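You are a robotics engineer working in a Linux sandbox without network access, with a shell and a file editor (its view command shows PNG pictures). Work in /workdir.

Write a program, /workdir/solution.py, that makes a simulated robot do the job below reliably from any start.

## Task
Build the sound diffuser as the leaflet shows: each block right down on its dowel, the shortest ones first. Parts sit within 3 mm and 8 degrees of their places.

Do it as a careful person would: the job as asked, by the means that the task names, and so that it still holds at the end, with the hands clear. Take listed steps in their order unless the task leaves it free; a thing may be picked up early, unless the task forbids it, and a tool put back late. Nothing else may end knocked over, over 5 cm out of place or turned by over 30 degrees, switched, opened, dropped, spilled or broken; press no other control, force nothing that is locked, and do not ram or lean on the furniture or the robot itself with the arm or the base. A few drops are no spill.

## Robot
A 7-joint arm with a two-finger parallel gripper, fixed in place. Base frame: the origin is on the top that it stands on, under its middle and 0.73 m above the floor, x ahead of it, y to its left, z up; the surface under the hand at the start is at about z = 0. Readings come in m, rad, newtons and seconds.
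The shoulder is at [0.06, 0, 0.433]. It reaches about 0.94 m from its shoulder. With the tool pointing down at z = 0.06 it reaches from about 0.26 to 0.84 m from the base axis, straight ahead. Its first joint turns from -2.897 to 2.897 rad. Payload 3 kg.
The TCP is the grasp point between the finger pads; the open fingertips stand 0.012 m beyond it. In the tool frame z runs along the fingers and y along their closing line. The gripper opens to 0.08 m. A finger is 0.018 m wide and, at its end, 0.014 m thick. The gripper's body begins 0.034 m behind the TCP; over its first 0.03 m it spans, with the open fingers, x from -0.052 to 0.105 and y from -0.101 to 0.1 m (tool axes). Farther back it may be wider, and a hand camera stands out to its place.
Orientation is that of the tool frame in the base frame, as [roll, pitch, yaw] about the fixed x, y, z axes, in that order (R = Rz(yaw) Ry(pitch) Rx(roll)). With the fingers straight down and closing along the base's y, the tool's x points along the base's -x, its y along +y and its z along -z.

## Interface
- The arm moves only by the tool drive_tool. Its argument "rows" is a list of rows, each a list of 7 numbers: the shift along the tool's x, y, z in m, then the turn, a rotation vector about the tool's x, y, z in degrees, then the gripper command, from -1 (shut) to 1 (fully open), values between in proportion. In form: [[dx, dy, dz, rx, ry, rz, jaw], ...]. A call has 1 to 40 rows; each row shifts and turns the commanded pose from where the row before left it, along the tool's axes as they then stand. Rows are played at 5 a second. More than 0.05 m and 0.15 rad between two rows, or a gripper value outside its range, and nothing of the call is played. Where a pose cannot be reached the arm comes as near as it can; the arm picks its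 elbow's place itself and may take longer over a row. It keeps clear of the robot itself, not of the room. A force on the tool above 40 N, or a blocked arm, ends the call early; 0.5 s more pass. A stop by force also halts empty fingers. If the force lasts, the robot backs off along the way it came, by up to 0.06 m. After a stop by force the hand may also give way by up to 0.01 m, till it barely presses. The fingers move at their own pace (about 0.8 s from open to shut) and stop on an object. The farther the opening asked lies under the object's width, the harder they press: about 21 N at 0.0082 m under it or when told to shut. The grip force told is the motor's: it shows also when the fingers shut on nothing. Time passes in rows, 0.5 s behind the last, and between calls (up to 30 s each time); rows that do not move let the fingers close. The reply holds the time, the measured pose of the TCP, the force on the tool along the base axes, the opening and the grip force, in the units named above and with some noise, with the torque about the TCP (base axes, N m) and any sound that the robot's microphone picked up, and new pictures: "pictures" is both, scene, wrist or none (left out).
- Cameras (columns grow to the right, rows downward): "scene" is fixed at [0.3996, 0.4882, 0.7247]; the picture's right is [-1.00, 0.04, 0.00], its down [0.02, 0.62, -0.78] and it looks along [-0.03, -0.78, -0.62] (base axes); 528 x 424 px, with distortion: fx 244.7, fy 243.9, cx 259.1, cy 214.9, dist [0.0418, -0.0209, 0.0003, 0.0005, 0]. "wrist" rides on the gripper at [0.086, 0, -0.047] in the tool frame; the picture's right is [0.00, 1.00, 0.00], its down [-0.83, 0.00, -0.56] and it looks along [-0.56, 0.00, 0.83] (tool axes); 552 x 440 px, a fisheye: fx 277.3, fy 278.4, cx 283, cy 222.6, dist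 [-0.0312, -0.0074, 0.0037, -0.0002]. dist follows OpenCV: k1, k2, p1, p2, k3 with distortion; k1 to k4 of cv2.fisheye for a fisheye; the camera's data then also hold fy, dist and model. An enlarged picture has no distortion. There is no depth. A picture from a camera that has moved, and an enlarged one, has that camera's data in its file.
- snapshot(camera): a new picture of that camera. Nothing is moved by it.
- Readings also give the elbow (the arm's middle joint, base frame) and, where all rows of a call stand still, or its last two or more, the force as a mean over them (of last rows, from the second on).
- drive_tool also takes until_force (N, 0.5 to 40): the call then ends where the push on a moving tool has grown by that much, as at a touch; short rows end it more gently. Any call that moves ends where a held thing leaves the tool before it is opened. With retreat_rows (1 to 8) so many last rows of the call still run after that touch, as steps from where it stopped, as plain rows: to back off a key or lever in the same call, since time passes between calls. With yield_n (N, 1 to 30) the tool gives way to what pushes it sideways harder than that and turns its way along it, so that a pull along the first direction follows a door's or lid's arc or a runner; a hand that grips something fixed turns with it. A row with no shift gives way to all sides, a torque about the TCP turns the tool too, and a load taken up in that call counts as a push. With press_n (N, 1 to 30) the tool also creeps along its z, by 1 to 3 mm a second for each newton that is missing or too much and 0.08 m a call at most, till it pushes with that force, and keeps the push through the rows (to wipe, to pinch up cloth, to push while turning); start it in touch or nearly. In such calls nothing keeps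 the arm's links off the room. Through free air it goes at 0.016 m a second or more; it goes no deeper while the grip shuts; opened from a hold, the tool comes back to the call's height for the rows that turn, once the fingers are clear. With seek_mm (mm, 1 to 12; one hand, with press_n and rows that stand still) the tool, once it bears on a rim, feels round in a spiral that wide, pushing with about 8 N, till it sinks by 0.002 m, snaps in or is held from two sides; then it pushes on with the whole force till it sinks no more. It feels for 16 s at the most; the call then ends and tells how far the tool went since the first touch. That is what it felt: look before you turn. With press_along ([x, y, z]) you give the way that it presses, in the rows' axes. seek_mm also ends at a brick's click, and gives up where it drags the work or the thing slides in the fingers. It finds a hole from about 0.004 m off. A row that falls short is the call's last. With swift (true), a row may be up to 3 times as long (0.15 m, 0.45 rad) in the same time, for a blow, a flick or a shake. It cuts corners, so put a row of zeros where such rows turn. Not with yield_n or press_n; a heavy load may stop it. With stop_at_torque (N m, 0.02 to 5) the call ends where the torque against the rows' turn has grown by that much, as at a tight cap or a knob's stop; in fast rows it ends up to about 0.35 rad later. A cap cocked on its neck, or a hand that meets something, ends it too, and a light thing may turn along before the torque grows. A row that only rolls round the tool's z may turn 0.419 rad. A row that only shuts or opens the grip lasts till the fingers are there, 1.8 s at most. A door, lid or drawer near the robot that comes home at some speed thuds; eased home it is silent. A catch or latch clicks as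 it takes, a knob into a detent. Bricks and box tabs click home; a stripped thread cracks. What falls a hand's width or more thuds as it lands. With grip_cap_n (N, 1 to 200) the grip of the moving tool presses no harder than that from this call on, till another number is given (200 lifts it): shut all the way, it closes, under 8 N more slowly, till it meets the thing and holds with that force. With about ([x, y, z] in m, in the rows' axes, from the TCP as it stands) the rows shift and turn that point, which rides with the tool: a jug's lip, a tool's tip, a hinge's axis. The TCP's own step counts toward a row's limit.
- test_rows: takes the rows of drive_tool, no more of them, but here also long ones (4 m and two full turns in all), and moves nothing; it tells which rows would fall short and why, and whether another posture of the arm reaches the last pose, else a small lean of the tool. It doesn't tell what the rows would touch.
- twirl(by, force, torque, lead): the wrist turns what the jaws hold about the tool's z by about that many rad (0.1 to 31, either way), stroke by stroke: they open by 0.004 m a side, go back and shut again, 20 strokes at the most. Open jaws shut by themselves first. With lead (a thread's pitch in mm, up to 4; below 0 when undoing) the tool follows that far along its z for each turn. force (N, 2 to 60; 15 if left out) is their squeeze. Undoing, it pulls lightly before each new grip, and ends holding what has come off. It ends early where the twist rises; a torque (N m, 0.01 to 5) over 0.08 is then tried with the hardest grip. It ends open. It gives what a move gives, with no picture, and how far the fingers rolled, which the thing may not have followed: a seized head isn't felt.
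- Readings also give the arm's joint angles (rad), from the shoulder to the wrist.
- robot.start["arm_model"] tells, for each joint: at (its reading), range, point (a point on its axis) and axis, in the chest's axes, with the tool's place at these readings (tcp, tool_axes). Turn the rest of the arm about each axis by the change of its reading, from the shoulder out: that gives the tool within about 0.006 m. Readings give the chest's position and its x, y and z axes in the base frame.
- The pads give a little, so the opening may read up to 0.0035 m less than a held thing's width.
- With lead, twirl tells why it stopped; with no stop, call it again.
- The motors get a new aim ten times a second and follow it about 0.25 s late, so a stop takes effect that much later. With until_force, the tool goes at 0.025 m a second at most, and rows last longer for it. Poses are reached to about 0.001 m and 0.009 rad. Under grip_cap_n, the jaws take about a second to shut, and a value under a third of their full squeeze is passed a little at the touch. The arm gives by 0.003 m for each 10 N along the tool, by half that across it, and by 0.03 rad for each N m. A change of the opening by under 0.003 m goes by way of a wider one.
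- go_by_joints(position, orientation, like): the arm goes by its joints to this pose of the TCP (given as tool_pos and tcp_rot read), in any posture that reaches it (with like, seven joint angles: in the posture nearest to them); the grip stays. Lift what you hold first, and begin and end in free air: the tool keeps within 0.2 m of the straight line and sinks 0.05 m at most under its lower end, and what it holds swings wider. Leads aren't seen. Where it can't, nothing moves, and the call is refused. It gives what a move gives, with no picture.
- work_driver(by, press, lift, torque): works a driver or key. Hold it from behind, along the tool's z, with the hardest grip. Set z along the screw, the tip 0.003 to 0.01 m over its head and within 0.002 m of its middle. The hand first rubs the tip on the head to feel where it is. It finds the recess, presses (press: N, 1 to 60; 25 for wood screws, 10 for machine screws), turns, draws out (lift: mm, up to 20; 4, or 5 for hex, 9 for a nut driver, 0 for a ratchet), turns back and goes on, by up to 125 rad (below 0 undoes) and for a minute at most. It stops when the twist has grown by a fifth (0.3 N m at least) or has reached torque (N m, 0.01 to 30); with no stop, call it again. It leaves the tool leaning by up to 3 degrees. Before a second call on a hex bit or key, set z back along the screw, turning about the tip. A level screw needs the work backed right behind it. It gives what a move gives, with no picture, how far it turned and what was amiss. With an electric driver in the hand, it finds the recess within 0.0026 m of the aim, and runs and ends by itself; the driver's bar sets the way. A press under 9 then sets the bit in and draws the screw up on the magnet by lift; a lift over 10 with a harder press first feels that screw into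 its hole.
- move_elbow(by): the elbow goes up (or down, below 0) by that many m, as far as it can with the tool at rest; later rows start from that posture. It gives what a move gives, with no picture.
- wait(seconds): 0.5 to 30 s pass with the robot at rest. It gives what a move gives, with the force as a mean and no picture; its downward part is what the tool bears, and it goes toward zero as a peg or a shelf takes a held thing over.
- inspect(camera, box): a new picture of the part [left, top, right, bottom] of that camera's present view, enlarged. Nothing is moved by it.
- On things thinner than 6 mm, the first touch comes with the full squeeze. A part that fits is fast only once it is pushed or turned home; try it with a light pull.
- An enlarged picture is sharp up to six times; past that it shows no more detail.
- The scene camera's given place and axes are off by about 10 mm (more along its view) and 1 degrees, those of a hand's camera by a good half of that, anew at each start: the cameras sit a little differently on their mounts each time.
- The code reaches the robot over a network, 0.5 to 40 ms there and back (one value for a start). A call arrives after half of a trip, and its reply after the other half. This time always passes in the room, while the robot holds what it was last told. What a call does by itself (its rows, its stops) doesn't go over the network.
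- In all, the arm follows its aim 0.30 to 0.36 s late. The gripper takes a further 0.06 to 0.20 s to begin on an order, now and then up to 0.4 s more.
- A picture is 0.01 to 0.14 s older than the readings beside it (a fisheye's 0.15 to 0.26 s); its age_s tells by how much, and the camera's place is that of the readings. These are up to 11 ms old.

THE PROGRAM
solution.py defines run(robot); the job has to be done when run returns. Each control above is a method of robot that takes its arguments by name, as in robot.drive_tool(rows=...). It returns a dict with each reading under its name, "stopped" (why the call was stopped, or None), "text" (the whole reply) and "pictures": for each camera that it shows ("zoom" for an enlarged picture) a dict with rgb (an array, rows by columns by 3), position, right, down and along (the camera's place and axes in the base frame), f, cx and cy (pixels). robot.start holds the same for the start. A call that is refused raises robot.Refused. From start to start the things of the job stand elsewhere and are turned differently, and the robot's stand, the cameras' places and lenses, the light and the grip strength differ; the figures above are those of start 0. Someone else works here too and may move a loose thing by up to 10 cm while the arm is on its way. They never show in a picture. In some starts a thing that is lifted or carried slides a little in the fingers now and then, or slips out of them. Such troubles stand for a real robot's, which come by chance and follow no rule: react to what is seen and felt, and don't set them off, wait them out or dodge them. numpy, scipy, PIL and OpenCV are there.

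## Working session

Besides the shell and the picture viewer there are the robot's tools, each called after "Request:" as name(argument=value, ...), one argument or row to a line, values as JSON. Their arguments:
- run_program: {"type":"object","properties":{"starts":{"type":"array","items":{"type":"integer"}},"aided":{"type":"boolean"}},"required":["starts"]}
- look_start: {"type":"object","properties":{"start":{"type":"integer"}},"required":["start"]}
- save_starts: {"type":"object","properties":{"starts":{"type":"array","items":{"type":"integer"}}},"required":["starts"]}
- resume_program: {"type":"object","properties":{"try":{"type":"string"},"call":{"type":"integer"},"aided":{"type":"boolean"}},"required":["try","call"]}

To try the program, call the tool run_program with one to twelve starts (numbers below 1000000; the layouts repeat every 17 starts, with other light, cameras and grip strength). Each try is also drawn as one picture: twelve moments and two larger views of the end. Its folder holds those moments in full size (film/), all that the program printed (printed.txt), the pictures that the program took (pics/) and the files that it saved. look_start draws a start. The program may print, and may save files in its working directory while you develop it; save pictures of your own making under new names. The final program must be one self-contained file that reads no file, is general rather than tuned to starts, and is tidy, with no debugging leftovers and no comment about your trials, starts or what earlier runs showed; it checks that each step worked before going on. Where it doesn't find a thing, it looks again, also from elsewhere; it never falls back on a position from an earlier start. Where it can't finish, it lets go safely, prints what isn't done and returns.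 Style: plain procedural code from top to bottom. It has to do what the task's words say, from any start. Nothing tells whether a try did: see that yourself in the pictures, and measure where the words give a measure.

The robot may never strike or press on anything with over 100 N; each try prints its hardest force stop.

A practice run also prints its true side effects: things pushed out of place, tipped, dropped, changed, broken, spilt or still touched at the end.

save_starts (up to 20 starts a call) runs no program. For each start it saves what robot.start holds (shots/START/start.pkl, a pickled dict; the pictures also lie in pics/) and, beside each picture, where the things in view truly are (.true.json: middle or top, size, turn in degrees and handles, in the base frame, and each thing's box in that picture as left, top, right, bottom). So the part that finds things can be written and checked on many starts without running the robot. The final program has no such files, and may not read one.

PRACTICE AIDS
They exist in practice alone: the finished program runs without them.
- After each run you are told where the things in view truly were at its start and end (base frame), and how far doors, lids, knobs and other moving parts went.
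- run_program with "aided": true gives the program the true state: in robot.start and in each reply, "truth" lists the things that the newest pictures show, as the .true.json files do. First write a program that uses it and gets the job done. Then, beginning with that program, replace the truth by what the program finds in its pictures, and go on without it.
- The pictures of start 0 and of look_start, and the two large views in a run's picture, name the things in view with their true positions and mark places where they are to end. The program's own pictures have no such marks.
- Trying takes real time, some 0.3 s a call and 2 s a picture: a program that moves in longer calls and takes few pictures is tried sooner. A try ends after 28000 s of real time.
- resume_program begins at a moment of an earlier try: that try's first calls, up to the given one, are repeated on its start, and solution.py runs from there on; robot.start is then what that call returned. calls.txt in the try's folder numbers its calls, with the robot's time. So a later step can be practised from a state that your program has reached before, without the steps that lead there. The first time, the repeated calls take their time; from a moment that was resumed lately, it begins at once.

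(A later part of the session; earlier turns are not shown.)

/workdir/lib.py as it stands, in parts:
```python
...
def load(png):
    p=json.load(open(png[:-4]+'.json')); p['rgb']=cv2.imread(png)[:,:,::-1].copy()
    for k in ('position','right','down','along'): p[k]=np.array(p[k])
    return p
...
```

View /workdir/v/a.png

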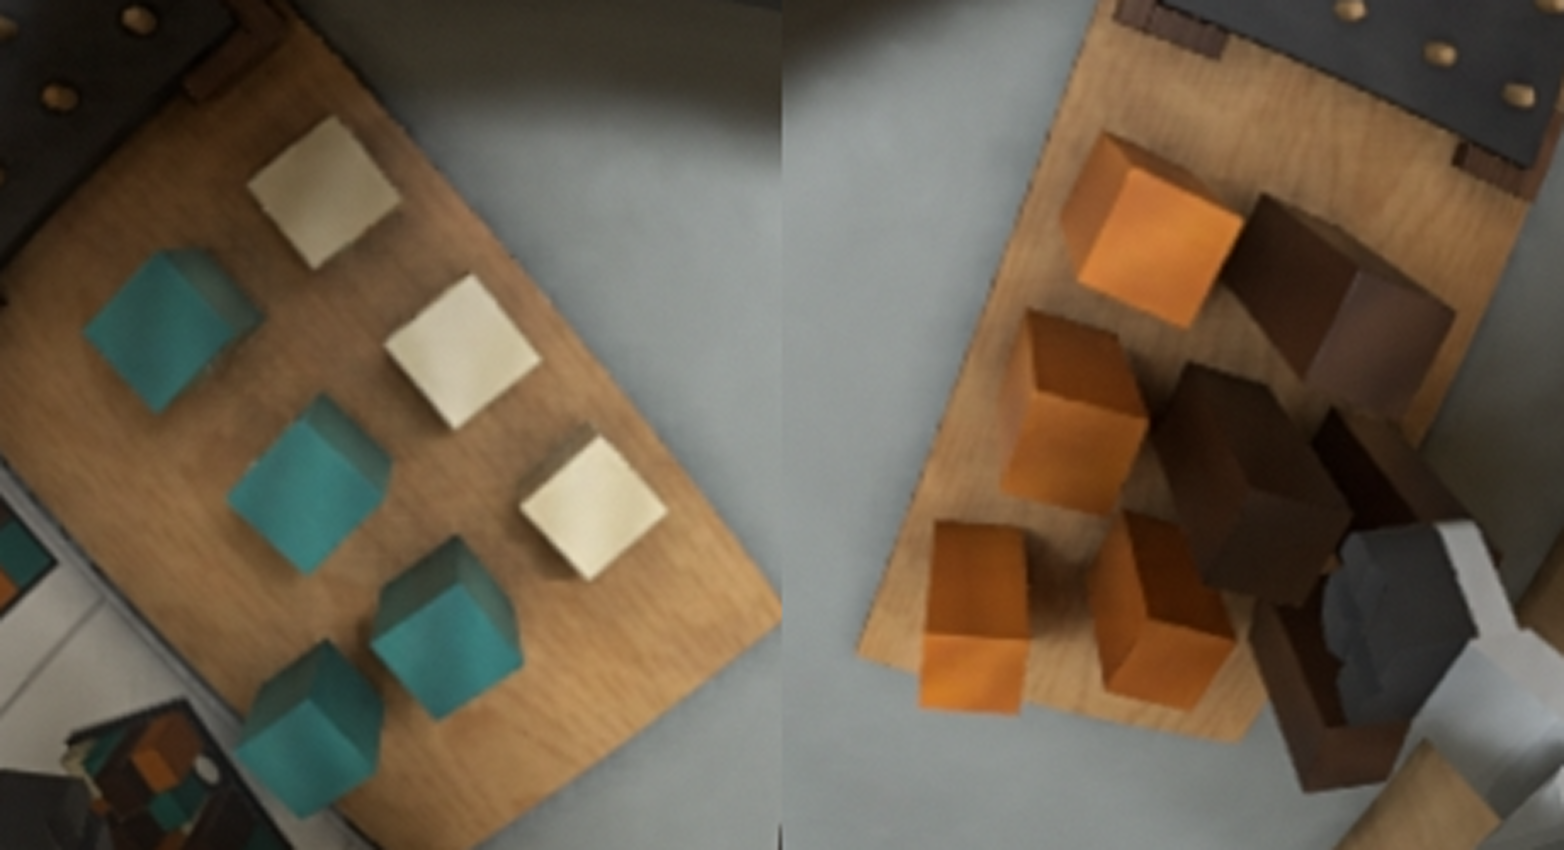

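View /workdir/v/b.png

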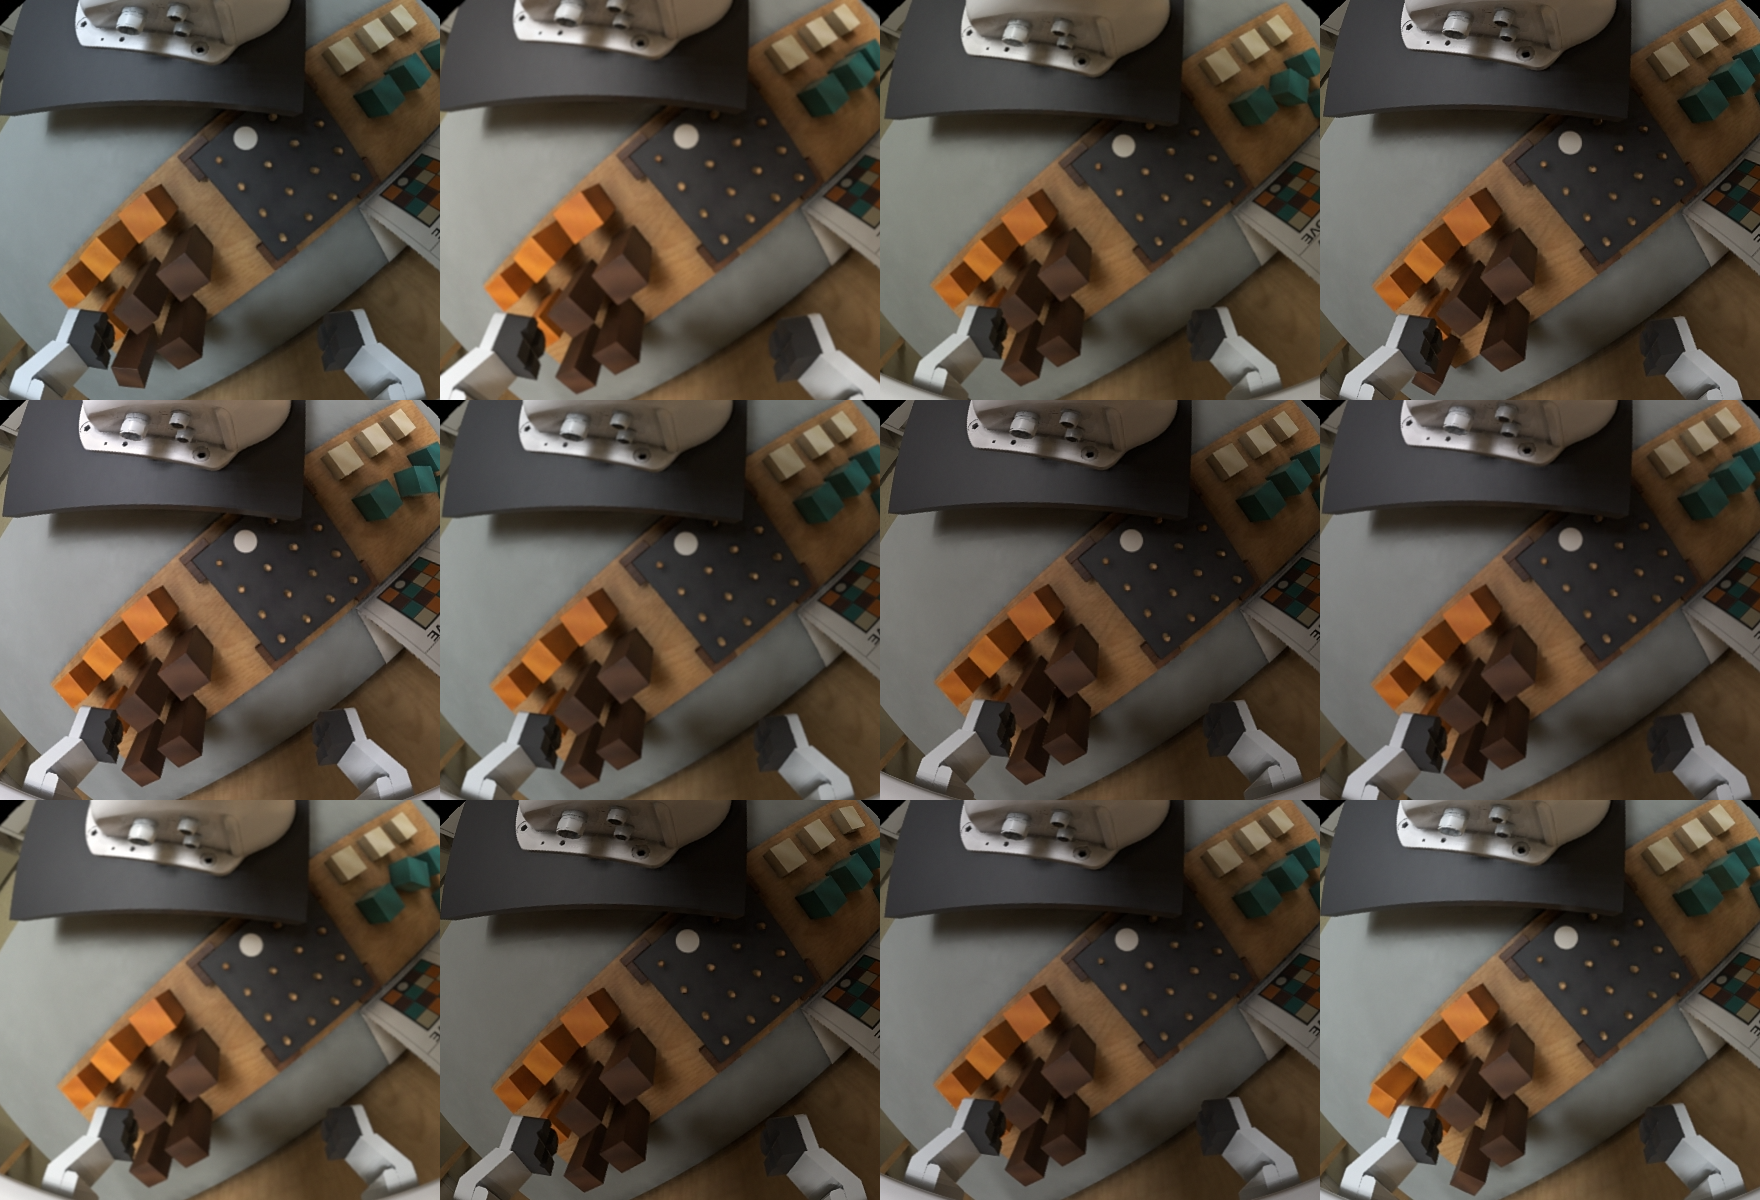

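```bash
cd /workdir && cat > src/p1.py <<'E'
"""Builds the sound diffuser: reads the leaflet, then sets each block on its dowel, shortest first."""
import cv2
import numpy as np
from scipy.spatial.transform import Rotation

# The kit, in metres.
HEIGHT = {"cream": 0.030, "teal": 0.055, "orange": 0.080, "brown": 0.105}
SIDE = 0.038
PITCH = 0.040
PLATE_SIDE = 0.168
PLATE_THICK = 0.018
DOWEL_HEIGHT = 0.015
DOWEL_WIDTH = 0.008
DOT_RADIUS = 0.013
BOARD_THICK = 0.009
MAP_SIDE = 0.105
LEAFLET_LEAN = 0.273

X, Y, Z = np.eye(3)
S = {}


class Trouble(Exception):
    """A step did not work out as planned."""


# ---------------------------------------------------------------- geometry

def turn(vector):
    return Rotation.from_rotvec(vector).as_matrix()


def turn_between(start, end):
    """Rotation vector, in base axes, that takes one orientation to the other."""
    return Rotation.from_matrix(end @ np.swapaxes(start, -1, -2)).as_rotvec()


def unit(vector):
    return vector / (np.linalg.norm(vector, axis=-1, keepdims=True) + 1e-12)


def box(low, high):
    """A box as five rows: its middle, its three axes and its half sizes."""
    low, high = np.array(low, float), np.array(high, float)
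    return np.vstack([(low + high) / 2, np.eye(3), np.abs(high - low) / 2])


def placed(boxes, p, R):
    """Boxes given in a body's frame, at one pose or at a stack of poses of that body."""
    boxes = np.asarray(boxes)
    rows = boxes[:, :4] @ np.swapaxes(R, -1, -2)[..., None, :, :]
    rows[..., 0, :] += np.asarray(p)[..., None, :]
    return np.concatenate([rows, np.broadcast_to(boxes[:, 4:], rows[..., :1, :].shape)], -2)


def grown(boxes, by):
    boxes = np.array(boxes)
    boxes[..., 4, :] += by
    return boxes


def hand_boxes(width):
    """Fingers, body, cable box, camera and last link, in the tool frame."""
    half = width / 2
    parts = [box([-0.009, s * half, -0.010], [0.009, s * (half + 0.015), 0.012]) for s in (1, -1)]
    parts += [box([-0.011, s * half, -0.036], [0.011, s * (half + 0.027), -0.010]) for s in (1, -1)]
    return np.array(parts + [
        box([-0.024, -0.102, -0.075], [0.024, 0.102, -0.034]),
        box([-0.032, -0.102, -0.125], [0.032, 0.102, -0.060]),
        box([-0.053, -0.018, -0.090], [-0.024, 0.018, -0.047]),
        box([0.072, -0.020, -0.092], [0.110, 0.020, -0.046]),
        box([0.024, -0.020, -0.102], [0.085, 0.020, -0.068]),
        box([-0.050, -0.050, -0.275], [0.050, 0.050, -0.100])])


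# The robot's own stand, foot and column.
STAND = np.array([
    box([-0.215, -0.130, 0.070], [0.145, 0.130, 0.100]),
    box([-0.100, -0.095, 0.100], [0.135, 0.095, 0.240]),
    box([-0.010, -0.070, 0.240], [0.130, 0.070, 0.500])])


def body_boxes(kind):
    """A block about its middle, hole towards -z; the plate about the middle of its top."""
    if kind == "plate":
        half = PLATE_SIDE / 2
        return box([-half, -half, -PLATE_THICK], [half, half, 0])[None]
    if kind == "leaflet":
        return box([-0.350, -0.075, -0.003], [0.070, 0.235, 0])[None]
    half = np.array([SIDE, SIDE, HEIGHT[kind]]) / 2
    return box(-half, half)[None]


def solid(thing):
    return placed(body_boxes(thing["kind"]), thing["p"], thing["R"])


def cell_place(cell):
    """Middle of a cell in the frame of the plate, with rows and columns as on the leaflet."""
    return np.array([cell[1] - 1.5, 1.5 - cell[0], 0]) * PITCH


def crosses(eye, points, boxes):
    """Whether the line of sight to each point passes through one of the boxes."""
    if len(boxes) == 0:
        return np.zeros(points.shape[:-1], bool)
    axes, half = boxes[:, 1:4], boxes[:, 4]
    start = np.einsum("bij,bj->bi", axes, eye - boxes[:, 0])
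    way = np.einsum("bij,...j->...bi", axes, points - eye) + 1e-12
    first, second = (-half - start) / way, (half - start) / way
    enter, leave = np.minimum(first, second).max(-1), np.maximum(first, second).min(-1)
    return ((enter < leave) & (leave > 0) & (enter < 1)).any(-1)
E
cat > src/p2.py <<'E'


# ---------------------------------------------------------------- the hand camera

def tool_pose(reading=None):
    reading = reading or S["reading"]
    return np.array(reading["tool_pos"]), Rotation.from_euler("xyz", reading["tcp_rot"]).as_matrix()


def make_view(picture, reading):
    axes = Rotation.from_matrix([picture["right"], picture["down"], picture["along"]]).as_matrix()
    return {"rgb": np.asarray(picture["rgb"], np.float32), "place": np.array(picture["position"]),
            "axes": axes, "focal": np.array([picture["f"], picture["fy"]]), "dist": picture["dist"],
            "middle": np.array([picture["cx"], picture["cy"]]), "tool": tool_pose(reading),
            "hand": placed(grown(hand_boxes(reading["gripper_width"])[:5], 0.004), *tool_pose(reading))}


def camera_pose(view):
    """The camera's place and axes, corrected for how it really sits on its mount."""
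    return view["place"] + S["mount"][:3] @ view["axes"], turn(-S["mount"][3:]) @ view["axes"]


def project(view, points):
    eye, axes = camera_pose(view)
    local = (points - eye) @ axes.T
    radius = np.hypot(local[..., 0], local[..., 1]) + 1e-12
    angle = np.arctan2(radius, local[..., 2])
    bent = angle * np.polyval([*view["dist"][::-1], 1], np.minimum(angle, 1.5) ** 2)
    return local[..., :2] * (bent / radius)[..., None] * view["focal"] + view["middle"]


def in_picture(view, pixels):
    size = np.array(view["rgb"].shape[1::-1])
    return ((pixels > 6) & (pixels < size - 7)).all(-1) & (np.linalg.norm(pixels / size - 0.5, axis=-1) < 0.56)


def sample(image, pixels):
    """Values of an image between its pixels; pixels has two leading axes."""
    return cv2.remap(image, pixels.astype(np.float32), None, cv2.INTER_LINEAR, borderMode=cv2.BORDER_REPLICATE)


def shades(view, things, skip=None):
    """Everything that can hide a point in this view."""
    others = [grown(solid(thing), 0.0012) for thing in things if thing is not skip]
    return np.concatenate([view["hand"], grown(STAND[:2], 0.004), *others])


# ---------------------------------------------------------------- fitting things to their edges

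def outline(kind):
    """Points on a thing's edges: place, direction, and the normals of the two faces that meet there."""
    middle, half = body_boxes(kind)[0, [0, 4]]
    rows = []
    if kind == "leaflet":
        middle, half = np.zeros(3), np.array([MAP_SIDE, MAP_SIDE, 0]) / 2
    for along in range(3):
        first, second = np.eye(3)[[(along + 1) % 3, (along + 2) % 3]]
        count = int(half[along] / 0.003)
        for a, b in ((1, 1), (1, -1), (-1, 1), (-1, -1)):
            for step in (np.arange(count) - (count - 1) / 2) * 0.0055:
                point = middle + half * (a * first + b * second) + step * np.eye(3)[along]
                rows.append([point, np.eye(3)[along], a * first, b * second])
    if kind == "plate":
        for angle in np.linspace(0, 2 * np.pi, 32, endpoint=False):
            out = turn(Z * angle)
            rows.append([cell_place(S["dot"]) + DOT_RADIUS * out[:, 0], out[:, 1], Z, Z])
    return np.array(rows)


def match_edges(view, thing, things, reach):
    """For each edge point in sight: its place, the pixels it moves per metre, its miss in pixels, a weight."""
    eye, _ = camera_pose(view)
    edges = outline(thing["kind"]) @ thing["R"].T
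    points = edges[:, 0] + thing["p"]
    facing = np.einsum("nij,nj->ni", edges[:, 2:], unit(eye - points))
    pixels = project(view, points)
    keep = (facing.max(1) > 0.12) & in_picture(view, pixels)
    keep &= ~crosses(eye, points, shades(view, things, thing))
    if keep.sum() < 4:
        return np.zeros((0, 8))
    points, pixels, edges, facing = points[keep], pixels[keep], edges[keep], facing[keep]
    slopes = (project(view, points[:, None] + np.eye(3) * 1e-5) - pixels[:, None]) / 1e-5
    along = unit(np.einsum("ni,nij->nj", edges[:, 1], slopes))
    across = along[:, ::-1] * [1, -1]
    steps = np.arange(-reach - 1.5, reach + 1.6, 0.5)
    line = pixels[:, None] + steps[:, None] * across[:, None]
    profile = sum(sample(view["rgb"], line + side * along[:, None]) for side in (-1.5, -0.5, 0.5, 1.5)) / 4
    change = np.linalg.norm(profile[:, 3:] - profile[:, :-3], axis=-1)
    change /= 25 + (profile[:, 3:] + profile[:, :-3]).mean(-1) / 2
    steps = (steps[3:] + steps[:-3]) / 2
    before, here, after = change[:, :-2], change[:, 1:-1], change[:, 2:]
    merit = here * (here >= before) * (here > after) * np.exp(-0.7 * (steps[1:-1] / reach) ** 2)
    best = np.arange(len(points)), merit.argmax(1)
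    bend = np.minimum(before[best] + after[best] - 2 * here[best], -1e-6)
    miss = steps[1:-1][best[1]] + np.clip(0.25 * (before[best] - after[best]) / bend, -0.25, 0.25)
    weight = np.clip(merit[best] / 0.25, 0, 1) ** 2 * (0.3 + 0.7 * (np.abs(facing).min(1) > 0.12))
    return np.column_stack([points, np.einsum("nij,nj->ni", slopes, across), miss, weight])


FLAT = np.diag([0.01, 0.01, 0, 0, 0, 0.3])[[0, 1, 5]]


def fit(views, movers, things, reaches=(4, 3, 2, 2), calibrate=False):
    """Shifts the movers, and with calibrate also the camera on its mount, till edges and pictures agree."""
    ways = [thing.get("ways", FLAT) for thing in movers]
    starts = np.cumsum([6] + [len(way) for way in ways])
    spread = np.array([0.005] * 3 + [0.01] * 3)
    for reach in reaches:
        slopes, misses, weights, owners = [], [], [], []
        for view in views:
            eye, axes = camera_pose(view)
            for index, thing in enumerate(movers):
                found = match_edges(view, thing, things, reach)
                points, slope = found[:, :3], found[:, 3:6]
                rows = np.zeros((len(found), starts[-1]))
                twist = np.hstack([slope, np.cross(points - thing["p"], slope)])
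                rows[:, starts[index]:starts[index + 1]] = twist @ ways[index].T
                if calibrate:
                    rows[:, :6] = -np.hstack([slope @ axes.T, np.cross(points - eye, slope) @ axes.T]) * spread
                slopes.append(rows)
                misses.append(found[:, 6])
                weights.append(found[:, 7])
                owners.append(np.full(len(found), index))
        slopes, misses, weights, owners = (np.concatenate(part) for part in (slopes, misses, weights, owners))
        change, pull = np.zeros(starts[-1]), np.zeros(starts[-1])
        pull[:6] = -S["mount"] / spread * calibrate
        for scale in np.geomspace(reach, max(reach / 5, 0.4), 6):
            trust = weights / (1 + ((misses - slopes @ change) / scale) ** 2) ** 2
            normal = slopes.T @ (slopes * trust[:, None]) + np.eye(starts[-1])
            change = np.linalg.solve(normal, slopes.T @ (trust * misses) + pull)
        S["mount"] = S["mount"] + change[:6] * spread
        for index, thing in enumerate(movers):
            twist = change[starts[index]:starts[index + 1]] @ ways[index]
            thing["p"], thing["R"] = thing["p"] + twist[:3], turn(twist[3:]) @ thing["R"]
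            mine = owners == index
            close = np.abs(misses - slopes @ change)[mine] < 0.8
            thing["seen"] = int(mine.sum())
            thing["agrees"] = float((close * np.sqrt(weights[mine])).sum() / max(mine.sum(), 1))
E
cat > dev.py <<'E'
import pickle,sys,time
src=''.join(open(f'/workdir/src/{n}.py').read() for n in PARTS)
exec(compile(src,'sol','exec'))
np.set_printoptions(precision=2,suppress=True,linewidth=200)
U_=np.array([1,1,0])/2**.5;N_=np.array([1,-1,0])/2**.5
def save(n,im): cv2.imwrite(n,np.ascontiguousarray(np.clip(im,0,255).astype(np.uint8)[...,::-1]) if im.ndim==3 else np.clip(im,0,255).astype(np.uint8))
def grid(ims,n):
    ims=list(ims)
    while len(ims)%n: ims.append(ims[0]*0)
    return np.vstack([np.hstack(ims[i:i+n]) for i in range(0,len(ims),n)])
STARTS=(1,2,3,4,7,8,10,13,15,22,23,26)
def survey_data(s):
    d=pickle.load(open(f'/workdir/runs/010_start{s}/survey.pkl','rb'))
    views=[make_view(x['pictures']['wrist'],x) for x in d[1:10]]
    tr={}
    for x in d:
        for t in x['truth']: tr[(t['name'],tuple(t['centre']))]=t
    return views,list(tr.values())
def from_truth(tr):
    out=[]
    for t in tr:
        if 'block' in t['name']: out.append(dict(kind=t['name'].split()[0],p=np.array([*t['centre'][:2],t['foot_top_z'][0]+t['size'][2]/2]),R=turn(Z*np.radians(t['yaw']))))
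    return out
def draw(view,things,k=2):
    im=cv2.resize(np.clip(view['rgb'],0,255).astype(np.uint8),None,fx=k,fy=k,interpolation=cv2.INTER_CUBIC)
    for t in things:
        f=match_edges(view,t,things,2)
        if len(f)==0: continue
        for uv,m,w in zip(project(view,f[:,:3]),f[:,6],f[:,7]):
            cv2.circle(im,tuple(np.round(((uv+.5)*k-.5)*8).astype(int)),8,(0,255,0) if abs(m)<.8 and w>.1 else (255,0,255),-1,cv2.LINE_AA,3)
    return im
def yaw(R): return np.degrees(np.arctan2(R[1,0],R[0,0]))
E
cat > t4.py <<'E'
PARTS=['p1','p2']; exec(open('dev.py').read())
cal0=pickle.load(open('cal0.pkl','rb')); out={}
for s in STARTS:
    views,tr=survey_data(s); things=from_truth(tr); T=[dict(t) for t in things]
    S['dot']=(3,2); S['mount']=np.zeros(6)
    plate=dict(kind='plate',p=np.array([0.159,-0.185,0.027]),R=turn(Z*np.radians(-135)))
    things.append(plate); t0=time.time()
    for t in things: t['ways']=FLAT*1e-3
    fit(views[:8],things,things,(9,8,7,6,4,3),True)
    for t in things: t.pop('ways')
    fit(views[:8],things,things,(3,2,2,2),True)
    e=np.array([[*(a['p']-b['p'])[:2]*1000,yaw(a['R']@b['R'].T)] for a,b in zip(things,T)])
    print(s,len(T),'mount',S['mount'][:3]*1000,np.degrees(S['mount'][3:]),'mean',e.mean(0),'sd',e.std(0),'max',np.abs(e).max(0),'plate',plate['p'][:2]*1000,'%.2f'%yaw(plate['R']),'agree %.2f %.2f'%(min(t['agrees'] for t in things),np.mean([t['agrees'] for t in things])),'%.1fs'%(time.time()-t0))
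    out[s]=(S['mount'],things)
    if s==1: save('v/a.png',grid([draw(views[i],things) [:700,200:1000] for i in (0,1,3,6)],2))
pickle.dump(out,open('fit0.pkl','wb'))
E
python t4.py
```

```text
1 15 mount [ 0.96  0.23 -1.27] [-0.69  0.4   0.2 ] mean [0.5  0.71 0.51] sd [0.8  1.41 0.77] max [2.29 2.53 2.17] plate [ 159.98 -183.42] -134.75 agree 0.55 0.66 10.4s
2 15 mount [3.72 0.23 3.17] [-0.43 -0.02 -0.01] mean [0.99 0.34 0.15] sd [0.43 0.59 0.56] max [1.85 1.38 1.08] plate [ 160.3 -183.9] -135.11 agree 0.60 0.71 10.0s
3 15 mount [ 2.99  3.8  12.25] [ 0.3   0.3  -0.52] mean [ 0.28 -0.98  0.3 ] sd [0.58 1.72 0.67] max [1.38 3.17 1.72] plate [ 159.65 -184.95] -134.86 agree 0.47 0.64 10.2s
4 15 mount [  2.31  -1.41 -12.19] [ 0.12  0.52 -0.6 ] mean [-0.08  0.53  0.17] sd [0.47 1.03 0.52] max [0.97 1.8  1.13] plate [ 159.26 -183.55] -135.00 agree 0.57 0.68 10.4s
7 15 mount [ 2.9  -2.41 -0.56] [ 0.02 -0.54 -0.54] mean [-0.09 -0.2   0.27] sd [0.37 1.55 0.53] max [0.68 2.62 1.17] plate [ 159.52 -184.44] -134.79 agree 0.64 0.75 10.0s
8 15 mount [ 3.2  -0.87 -5.9 ] [-0.29  0.12 -0.48] mean [-0.1   0.14  0.26] sd [0.57 1.34 0.39] max [1.07 1.77 0.95] plate [ 159.44 -184.25] -134.79 agree 0.65 0.76 11.0s
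10 15 mount [ 2.58 -1.86 -3.74] [-0.06  0.28 -0.63] mean [ 0.   -1.07  0.26] sd [0.53 1.31 0.54] max [0.97 3.04 1.02] plate [ 159.6  -185.17] -135.05 agree 0.56 0.69 15.8s
13 15 mount [-1.15  2.95 -8.73] [ 0.02 -0.22 -0.9 ] mean [ 1.3  -0.53  0.53] sd [0.79 1.94 0.56] max [2.35 3.73 1.8 ] plate [ 161.12 -185.21] -134.47 agree 0.51 0.67 13.3s
15 15 mount [-1.4  -2.79  1.8 ] [-0.62  0.15 -0.68] mean [-0.59 -0.6   0.3 ] sd [0.65 1.38 0.49] max [1.6  2.18 0.88] plate [ 159.19 -184.91] -134.70 agree 0.56 0.69 15.3s
22 15 mount [ -1.49  -0.78 -10.98] [ 0.26 -0.43 -0.05] mean [ 0.52 -0.64  0.21] sd [0.84 1.19 0.86] max [1.81 2.86 2.32] plate [ 160.45 -184.75] -135.23 agree 0.46 0.59 19.9s
23 15 mount [ 3.52 -1.58  2.05] [-0.22 -0.45  0.39] mean [-0.8  -0.62  0.29] sd [0.73 1.6  0.52] max [2.55 2.81 1.1 ] plate [ 159.34 -185.19] -134.53 agree 0.57 0.70 16.9s
26 15 mount [ 3.22  3.88 -5.89] [-0.01 -0.42  0.19] mean [-0.48 -0.37  0.26] sd [0.52 1.2  0.48] max [1.18 1.71 1.06] plate [ 158.86 -184.69] -134.91 agree 0.55 0.69 16.4s
```

View /workdir/v/a.png

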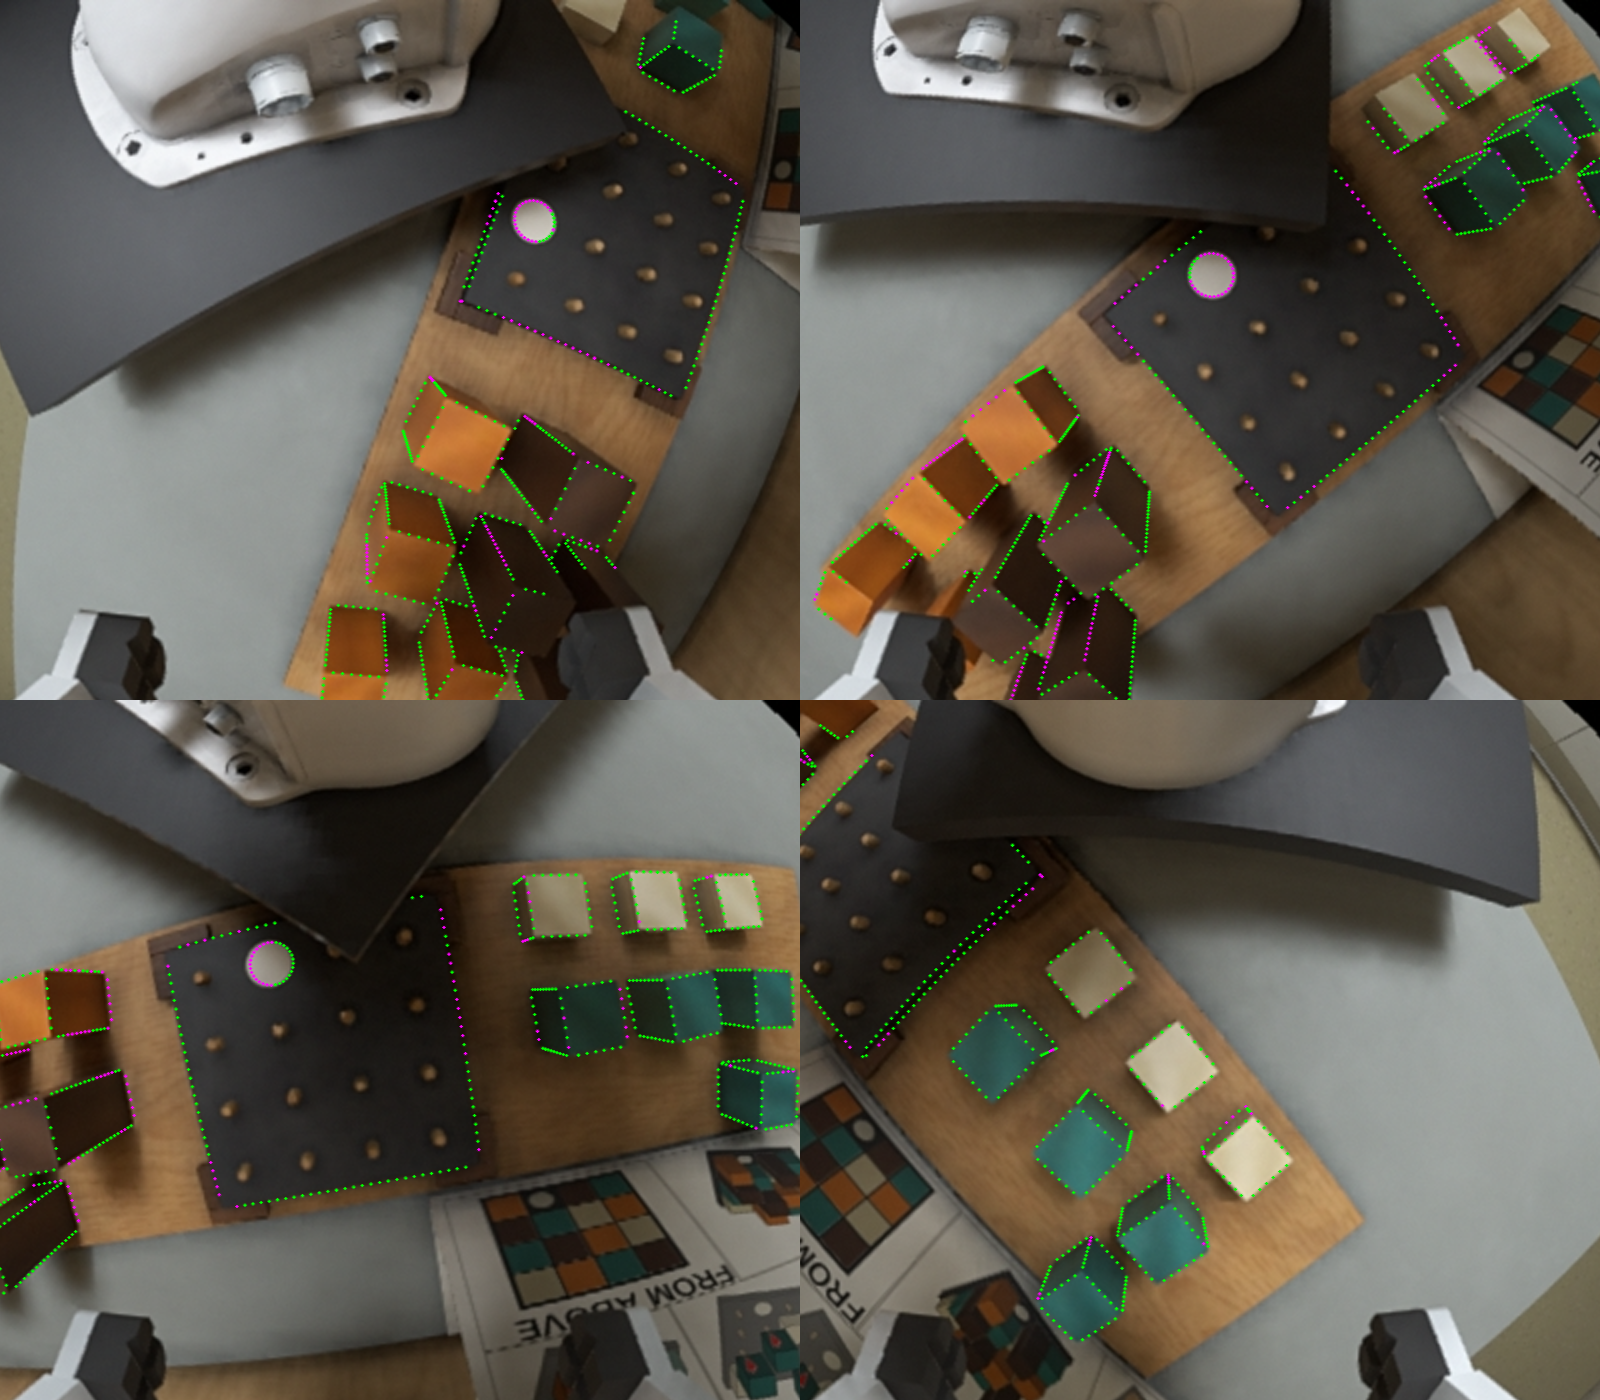

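```bash
cd /workdir && cat > t5.py <<'E'
PARTS=['p1','p2']; exec(open('dev.py').read())
F=pickle.load(open('fit0.pkl','rb'))
for s in (1,8,13):
    views,tr=survey_data(s); things=from_truth(tr)
    d=pickle.load(open(f'/workdir/runs/010_start{s}/survey.pkl','rb'))
    S['dot']=(3,2)
    things.append(dict(kind='plate',p=np.array([0.159,-0.185,0.027]),R=turn(Z*np.radians(-135))))
    for t in things: t['ways']=FLAT*1e-4
    for i,v in enumerate(views[:8]):
        S['mount']=F[s][0].copy()
        fit([v],things,things,(4,3,2,2),True)
        # azimuth seen vs told
        p=d[i+1]['pictures']['wrist']; tp,tR=v['tool']
        print(s,i,S['mount'][:3]*1000,np.degrees(S['mount'][3:]),'agree %.2f'%np.mean([t['agrees'] for t in things if t['seen']>10]),p['age_s'],d[i+1]['t'],d[i+1]['taken'],(v['place']-tp)@tR*1000)
E
python t5.py
```

```text
1 0 [ 1.84  0.31 -0.85] [-0.64  0.18  0.59] agree 0.74 0.246 8.4  [ 86.67  -0.01 -47.95]
1 1 [ 2.3   0.27 -0.64] [-0.67 -0.07  0.5 ] agree 0.72 0.221 10.2  [ 86.84   0.16 -47.75]
1 2 [ 1.99  0.47 -0.52] [-0.76  0.32  0.08] agree 0.69 0.234 12.2  [ 86.52  -0.49 -48.03]
1 3 [ 1.88  0.86 -0.43] [-0.63  0.16  0.55] agree 0.73 0.224 14.3  [ 86.42   0.41 -47.86]
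1 4 [ 0.75 -0.08 -0.69] [-0.74  0.22  0.52] agree 0.70 0.241 16.4  [ 85.98   0.86 -47.99]
1 5 [ 1.13  1.04 -0.03] [-0.69  0.13  0.33] agree 0.69 0.245 18.5  [ 86.22   0.71 -48.26]
1 6 [ 0.69  1.26 -1.07] [-0.48  0.05  0.46] agree 0.71 0.22 20.2  [ 85.64   0.65 -48.3 ]
1 7 [ 0.15  1.54 -1.7 ] [-0.58  0.13  0.76] agree 0.77 0.244 22.1  [ 85.75   0.26 -48.18]
8 0 [ 3.23 -1.92 -4.46] [-0.34  0.26 -0.21] agree 0.81 0.169 9.8  [ 86.74  -0.68 -48.39]
8 1 [ 3.82 -1.54 -4.48] [-0.38  0.03 -0.34] agree 0.73 0.189 11.6  [ 86.73  -0.53 -48.18]
8 2 [ 3.69 -1.86 -4.66] [-0.47  0.11 -0.25] agree 0.66 0.182 13.7  [ 86.34  -0.62 -48.24]
8 3 [ 3.02 -0.94 -4.45] [-0.26  0.09 -0.32] agree 0.74 0.162 15.8  [ 86.53  -0.2  -47.97]
8 4 [ 1.64  0.1  -4.38] [-0.08  0.2  -0.3 ] agree 0.73 0.178 17.8  [ 86.54   1.05 -47.92]
8 5 [ 2.98 -0.12 -4.23] [-0.18 -0.04 -0.26] agree 0.71 0.181 19.9  [ 86.78   0.09 -48.05]
8 6 [ 2.38 -0.18 -4.87] [-0.11 -0.04 -0.45] agree 0.76 0.188 21.7  [ 86.33   0.44 -48.35]
8 7 [ 1.66 -0.13 -4.99] [-0.18  0.1  -0.21] agree 0.78 0.181 23.6  [ 86.06   1.04 -48.33]
13 0 [-2.52  0.6  -7.25] [-0.21  0.1  -0.38] agree 0.80 0.244 8.5  [ 85.64   0.3  -48.06]
13 1 [-2.42  0.7  -7.19] [-0.13 -0.38 -0.71] agree 0.76 0.257 10.2  [ 85.55   0.1  -48.42]
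13 2 [-2.02  0.19 -7.2 ] [-0.34 -0.28 -0.55] agree 0.69 0.246 12.2  [ 85.43   0.22 -48.49]
13 3 [-1.57  1.04 -7.04] [-0.09 -0.37 -0.49] agree 0.75 0.255 14.3  [ 85.48  -0.09 -48.5 ]
13 4 [-2.4   1.45 -6.91] [ 0.06 -0.07 -0.61] agree 0.72 0.245 16.3  [ 85.95  -0.45 -48.39]
13 5 [-1.28  1.91 -7.06] [ 0.07 -0.44 -0.52] agree 0.73 0.244 18.3  [ 85.6   -0.56 -48.2 ]
13 6 [-1.75  2.3  -7.24] [ 0.2  -0.38 -0.71] agree 0.76 0.236 20.0  [ 85.95  -0.31 -48.67]
13 7 [-2.56  3.17 -8.05] [ 0.27 -0.13 -0.63] agree 0.77 0.225 21.8  [ 86.51  -0.57 -47.87]
```

```bash
cd /workdir && cat > t6.py <<'E'
PARTS=['p1','p2']; exec(open('dev.py').read())
from scipy.optimize import least_squares
F=pickle.load(open('fit0.pkl','rb')); M={}
for s in STARTS:
    views,tr=survey_data(s); things=from_truth(tr); S['dot']=(3,2)
    things.append(dict(kind='plate',p=np.array([0.159,-0.185,0.027]),R=turn(Z*np.radians(-135))))
    for t in things: t['ways']=FLAT*1e-4
    rows=[]
    for i,v in enumerate(views[:8]):
        S['mount']=F[s][0].copy(); fit([v],things,things,(3,2),True)
        for k,t in enumerate(things):
            f=match_edges(v,t,things,2)
            if len(f)==0: continue
            uv=project(v,f[:,:3]); J=(project(v,f[:,None,:3]+np.eye(3)*1e-5)-uv[:,None])/1e-5
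            n=np.array([np.linalg.lstsq(j,g,rcond=None)[0] for j,g in zip(J,f[:,3:6])])
            rows.append(np.column_stack([f[:,:3],uv+n*f[:,6:7],n,f[:,7],np.full(len(f),i),np.full(len(f),k)]))
    M[s]=(np.vstack(rows),[{k:v[k] for k in v if k!='rgb'} for v in views],things,S['mount'].copy())
pickle.dump(M,open('match.pkl','wb'))
E
python t6.py; cat > t7.py <<'E'
PARTS=['p1','p2']; exec(open('dev.py').read())
from scipy.optimize import least_squares
M=pickle.load(open('match.pkl','rb'))
for s in STARTS:
    m,views,things,m0=M[s]; m=m[(m[:,7]>0.2)&(m[:,9]<15)]
    def res(x):
        S['mount']=x[:6]; out=np.zeros(len(m))
        for i,v in enumerate(views[:8]):
            k=m[:,8]==i; w=dict(v); w['focal']=v['focal']*(1+x[6:8]); w['middle']=v['middle']+x[8:10]*100; w['dist']=v['dist']+np.array([x[10],0,0,0])
            P=m[k,:3]+x[11:14]; P=P+np.cross([0,0,x[14]],P)
            out[k]=((project(w,P)-m[k,3:5])*m[k,5:7]).sum(1)
        return out
    for name,free in (('mount',[*range(6)]),('+base',[*range(6),11,12,13,14]),('+lens',[*range(11)]),('all',[*range(15)])):
        def f(y):
            x=np.zeros(15); x[free]=y; return res(x)
        r=least_squares(f,np.r_[m0,np.zeros(len(free)-6)],loss='cauchy',f_scale=0.4,x_scale=1e-3); x=np.zeros(15); x[free]=r.x
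        if s in(1,8) or name=='all': print(s,name,'mad %.3f'%np.median(np.abs(r.fun)),'t',x[:3]*1000,np.degrees(x[3:6]),'f%',x[6:8]*100,'c',x[8:10]*100,'k1 %.4f'%x[10],'base',x[11:14]*1000,'%.2f'%np.degrees(x[14]))
E
python t7.py
```

```text
1 mount mad 0.474 t [ 0.88  0.6  -0.42] [-0.65  0.21  0.49] f% [0. 0.] c [0. 0.] k1 0.0000 base [0. 0. 0.] 0.00
1 +base mad 0.377 t [ 1.1  -0.87 -0.85] [-0.78  0.45  0.07] f% [0. 0.] c [0. 0.] k1 0.0000 base [-0.85  0.2  -0.05] 0.44
1 +lens mad 0.456 t [ 0.93  0.37 -1.65] [-0.45  0.03  0.46] f% [0.05 0.21] c [-0.71 -0.96] k1 0.0020 base [0. 0. 0.] 0.00
1 all mad 0.372 t [ 1.44 -0.77 -1.27] [-0.67  0.65  0.07] f% [-0.03 -0.02] c [ 1.12 -0.45] k1 0.0016 base [-0.85  0.13  0.12] 0.46
2 all mad 0.357 t [ 3.78 -0.43  2.47] [-0.41 -0.11 -0.  ] f% [0.2  0.04] c [-0.17 -0.37] k1 0.0001 base [0.53 0.39 0.52] 0.03
3 all mad 0.430 t [ 2.98  1.06 12.9 ] [ 0.16  0.11 -0.57] f% [0.49 0.46] c [-0.94 -0.3 ] k1 -0.0019 base [-0.98 -0.66 -1.34] 0.27
4 all mad 0.370 t [  1.97  -2.56 -10.85] [-0.01  0.1  -0.56] f% [-0.29 -0.27] c [-1.9   0.25] k1 0.0023 base [-0.87  0.62 -0.09] 0.09
7 all mad 0.287 t [ 2.72 -2.97  1.87] [-0.19 -0.59 -0.52] f% [-0.45 -0.37] c [-0.2   1.27] k1 0.0029 base [-1.1   0.08 -0.31] 0.20
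8 mount mad 0.421 t [ 3.94 -0.41 -4.41] [-0.16 -0.05 -0.38] f% [0. 0.] c [0. 0.] k1 0.0000 base [0. 0. 0.] 0.00
8 +base mad 0.314 t [ 3.08 -2.35 -4.04] [-0.33  0.1  -0.44] f% [0. 0.] c [0. 0.] k1 0.0000 base [-0.93  0.64 -0.77] 0.10
8 +lens mad 0.418 t [ 3.95 -0.54 -5.01] [-0.24 -0.34 -0.42] f% [0.03 0.22] c [-1.35  0.31] k1 0.0003 base [0. 0. 0.] 0.00
8 all mad 0.311 t [ 3.08 -1.88 -3.88] [-0.51  0.   -0.44] f% [-0.21 -0.06] c [-0.41  1.05] k1 0.0009 base [-0.86  0.68 -0.42] 0.08
10 all mad 0.361 t [ 2.33 -3.5  -2.16] [-0.16 -0.17 -0.64] f% [0.14 0.11] c [-2.05  0.18] k1 -0.0002 base [-0.83 -0.64 -1.21] 0.12
13 all mad 0.371 t [-0.89  0.65 -5.08] [-0.39  0.29 -0.86] f% [-0.2  -0.18] c [2.54 1.62] k1 0.0018 base [-0.09 -0.08 -1.84] 0.28
15 all mad 0.329 t [-1.17 -2.4   3.75] [-0.81 -0.11 -0.68] f% [-0.62 -0.61] c [-0.88  1.53] k1 0.0054 base [-1.75 -0.96  0.07] 0.27
22 all mad 0.485 t [-1.34 -2.7  -9.82] [ 0.29 -0.57 -0.08] f% [0.33 0.29] c [-0.68 -0.61] k1 -0.0023 base [ 0.09  0.03 -0.93] 0.09
23 all mad 0.318 t [ 3.48 -3.24  5.15] [-0.44 -0.71  0.43] f% [-0.16 -0.03] c [-0.98  1.06] k1 0.0022 base [-1.72 -0.12 -1.9 ] 0.14
26 all mad 0.357 t [ 3.21  2.92 -4.46] [-0.08 -0.57  0.2 ] f% [-0.01 -0.13] c [-0.56  0.23] k1 -0.0000 base [-1.38 -0.31 -0.55] 0.17
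```

```bash
cd /workdir && cat > t8.py <<'E'
PARTS=['p1','p2']; exec(open('dev.py').read())
from scipy.optimize import least_squares
M=pickle.load(open('match.pkl','rb'))
for s in (1,3,7,8,22):
    m,views,things,m0=M[s]; m=m[(m[:,7]>0.2)]
    K=m[:,9].astype(int); C=np.array([t['p'] for t in things]); Rs=np.array([t['R'] for t in things])
    L=np.einsum('nij,ni->nj',Rs[K],m[:,:3]-C[K]); kinds=np.array([list(HEIGHT).index(t['kind']) if t['kind'] in HEIGHT else 4 for t in things])
    isdot=(K==15)&(np.abs(L[:,:2]).max(1)<0.08); D=cell_place((3,2))
    def res(x):
        S['mount']=x[:6]; out=np.zeros(len(m)); d=x[6:54].reshape(16,3); g=x[54:]
        l=L.copy(); kk=kinds[K]
        l[:,:2]*=1+(g[kk]/np.where(kk==4,0.084,0.019))[:,None]; l[:,2]+=np.where(l[:,2]>0,g[5+kk],0)+g[11]
        l[isdot]=D+(L[isdot]-D)*(1+g[10]/0.013)+Z*g[11]
        w=np.einsum('nij,nj->ni',Rs[K],l); P=C[K]+w+np.cross(Z*d[K,2:],w); P[:,:2]+=d[K,:2]
        for i,v in enumerate(views[:8]):
            k=m[:,8]==i; S['mount']=x[:6]+(x[66+6*i:72+6*i] if len(x)>66 else 0)
            out[k]=((project(v,P[k])-m[k,3:5])*m[k,5:7]).sum(1)
        return np.r_[out,x[54:66]*10,x[66:]*300]
    for n in (66,114):
        r=least_squares(res,np.r_[m0,np.zeros(n-6)],loss='cauchy',f_scale=0.4,x_scale=1e-3,max_nfev=12); x=r.x
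        print(s,'mad %.3f'%np.median(np.abs(r.fun)),'t',x[:3]*1000,np.degrees(x[3:6]),'half',x[54:59]*1000,'top',x[59:63]*1000,'dot',x[64:66]*1000,'sd',x[6:51].reshape(-1,3).std(0)*1000)
    print(np.round(x[66:].reshape(8,6)*[1000,1000,1000,57,57,57],2).T)
E
python t8.py
```

```text
1 mad 0.319 t [ 1.41 -1.47  0.21] [-0.81  0.38  0.1 ] half [ 0.17 -0.18 -0.25 -0.41  0.05] top [-0.45 -1.05 -0.32  0.85] dot [ 1.1  -0.69] sd [1.46 1.1  3.36]
1 mad 0.169 t [ 0.48  0.64 -1.11] [-0.65  0.31  0.48] half [ 0.14 -0.18 -0.2  -0.32 -0.34] top [-0.46 -0.81 -1.34 -1.45] dot [1.15 1.35] sd [0.41 0.29 7.55]
[[-0.17  0.26 -0.16  0.61 -0.07 -0.06  0.29 -0.78]
 [-0.01 -0.09  0.18  0.02 -0.43 -0.24 -0.    0.66]
 [ 0.8   0.44  0.31  0.11 -0.36  0.1  -0.61 -1.63]
 [ 0.02  0.02 -0.04  0.02 -0.04 -0.11  0.06  0.01]
 [ 0.18 -0.12  0.25  0.02  0.05 -0.01 -0.2  -0.03]
 [ 0.03 -0.03 -0.43  0.01  0.04 -0.17 -0.02  0.27]]
3 mad 0.289 t [ 2.76  2.93 13.48] [ 0.31  0.35 -0.54] half [ 0.45 -0.19 -0.04 -0.46 -0.09] top [-0.87 -1.31 -1.75 -1.68] dot [1.58 0.42] sd [0.52 1.24 6.46]
3 mad 0.226 t [ 1.67  4.3  10.86] [ 0.36  0.36 -0.37] half [ 0.43 -0.23 -0.14 -0.48 -0.44] top [-0.64 -1.47 -2.2  -2.35] dot [1.52 3.94] sd [0.35 0.42 6.94]
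[[-0.13  0.41  0.04 -0.03  0.14  0.09 -0.34 -0.15]
 [ 0.08 -0.05  0.11 -0.48 -0.37 -0.2   0.49  0.4 ]
 [ 1.    0.55  0.06  0.29 -0.06 -0.16 -0.75 -1.21]
 [ 0.03 -0.02 -0.03  0.01 -0.01 -0.06  0.2   0.19]
 [ 0.2  -0.04  0.    0.01  0.18 -0.08 -0.04  0.05]
 [ 0.1  -0.03 -0.    0.06 -0.02  0.06 -0.07 -0.03]]
7 mad 0.249 t [ 2.86 -2.98 -0.09] [-0.01 -0.54 -0.53] half [ 0.06 -0.13 -0.09 -0.29  0.14] top [-0.57 -0.68 -0.45 -0.1 ] dot [1.07 0.32] sd [0.45 1.09 7.95]
7 mad 0.153 t [ 1.6  -2.05 -0.31] [ 0.16 -0.51 -0.21] half [ 0.04 -0.16 -0.15 -0.32 -0.36] top [-0.43 -0.67 -1.04 -1.16] dot [0.99 1.72] sd [0.34 0.26 7.66]
[[ 0.38  0.18 -0.28  0.14 -0.25  0.28 -0.25 -0.19]
 [ 0.06 -0.2   0.13 -0.34 -0.54 -0.24  0.38  1.18]
 [ 0.69  0.55  0.64  0.07 -0.16 -0.24 -0.7  -1.42]
 [ 0.03  0.01 -0.07  0.02 -0.15 -0.06  0.02  0.05]
 [ 0.05 -0.05  0.12  0.03  0.18 -0.07 -0.03 -0.02]
 [-0.01 -0.05  0.03 -0.05  0.05  0.03 -0.09  0.11]]
8 mad 0.219 t [ 2.84 -2.17 -3.69] [-0.27  0.17 -0.47] half [ 0.   -0.21 -0.1  -0.27 -0.33] top [-0.05 -0.58 -1.32 -1.14] dot [ 1.05 -0.45] sd [0.61 0.54 7.6 ]
8 mad 0.153 t [ 1.91 -0.71 -5.37] [-0.22  0.2  -0.24] half [ 0.1  -0.17 -0.18 -0.3  -0.43] top [-0.4  -0.73 -1.19 -1.22] dot [1.03 1.6 ] sd [0.38 0.3  2.86]
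[[ 0.15  0.56  0.23 -0.03 -0.7  -0.05  0.05 -0.33]
 [-0.22 -0.17  0.12 -0.11 -0.26 -0.02  0.1   0.57]
 [ 0.97  0.64  0.37  0.18 -0.28 -0.27 -0.65 -1.44]
 [ 0.04 -0.01 -0.03  0.04 -0.   -0.02  0.03 -0.03]
 [ 0.18 -0.04  0.01  0.04  0.13 -0.06 -0.15 -0.  ]
 [ 0.01 -0.06  0.02 -0.02 -0.01  0.04 -0.1   0.1 ]]
22 mad 0.346 t [-1.88 -1.52 -9.  ] [ 0.36 -0.29 -0.14] half [ 0.22 -0.33  0.02 -0.34 -0.44] top [ 0.1  -0.63 -3.19 -2.5 ] dot [1.48 0.3 ] sd [ 0.71  0.91 10.53]
22 mad 0.219 t [-2.13 -0.6  -9.71] [ 0.45 -0.33  0.06] half [ 0.4  -0.22 -0.11 -0.48 -0.5 ] top [-0.83 -1.41 -2.24 -2.41] dot [1.52 0.71] sd [0.37 0.31 0.25]
[[ 0.02 -0.48 -0.11 -0.02 -0.43 -0.01 -0.49  0.81]
 [ 0.17 -0.41  0.25  0.   -0.72 -0.23  0.32  0.76]
 [ 0.4   0.48  0.53  0.51 -0.01 -0.25 -0.82 -0.41]
 [ 0.06 -0.05  0.03 -0.   -0.03 -0.    0.03  0.01]
 [ 0.14 -0.13 -0.    0.    0.07 -0.1  -0.04  0.03]
 [ 0.    0.   -0.05  0.02  0.01  0.08 -0.04  0.04]]
```

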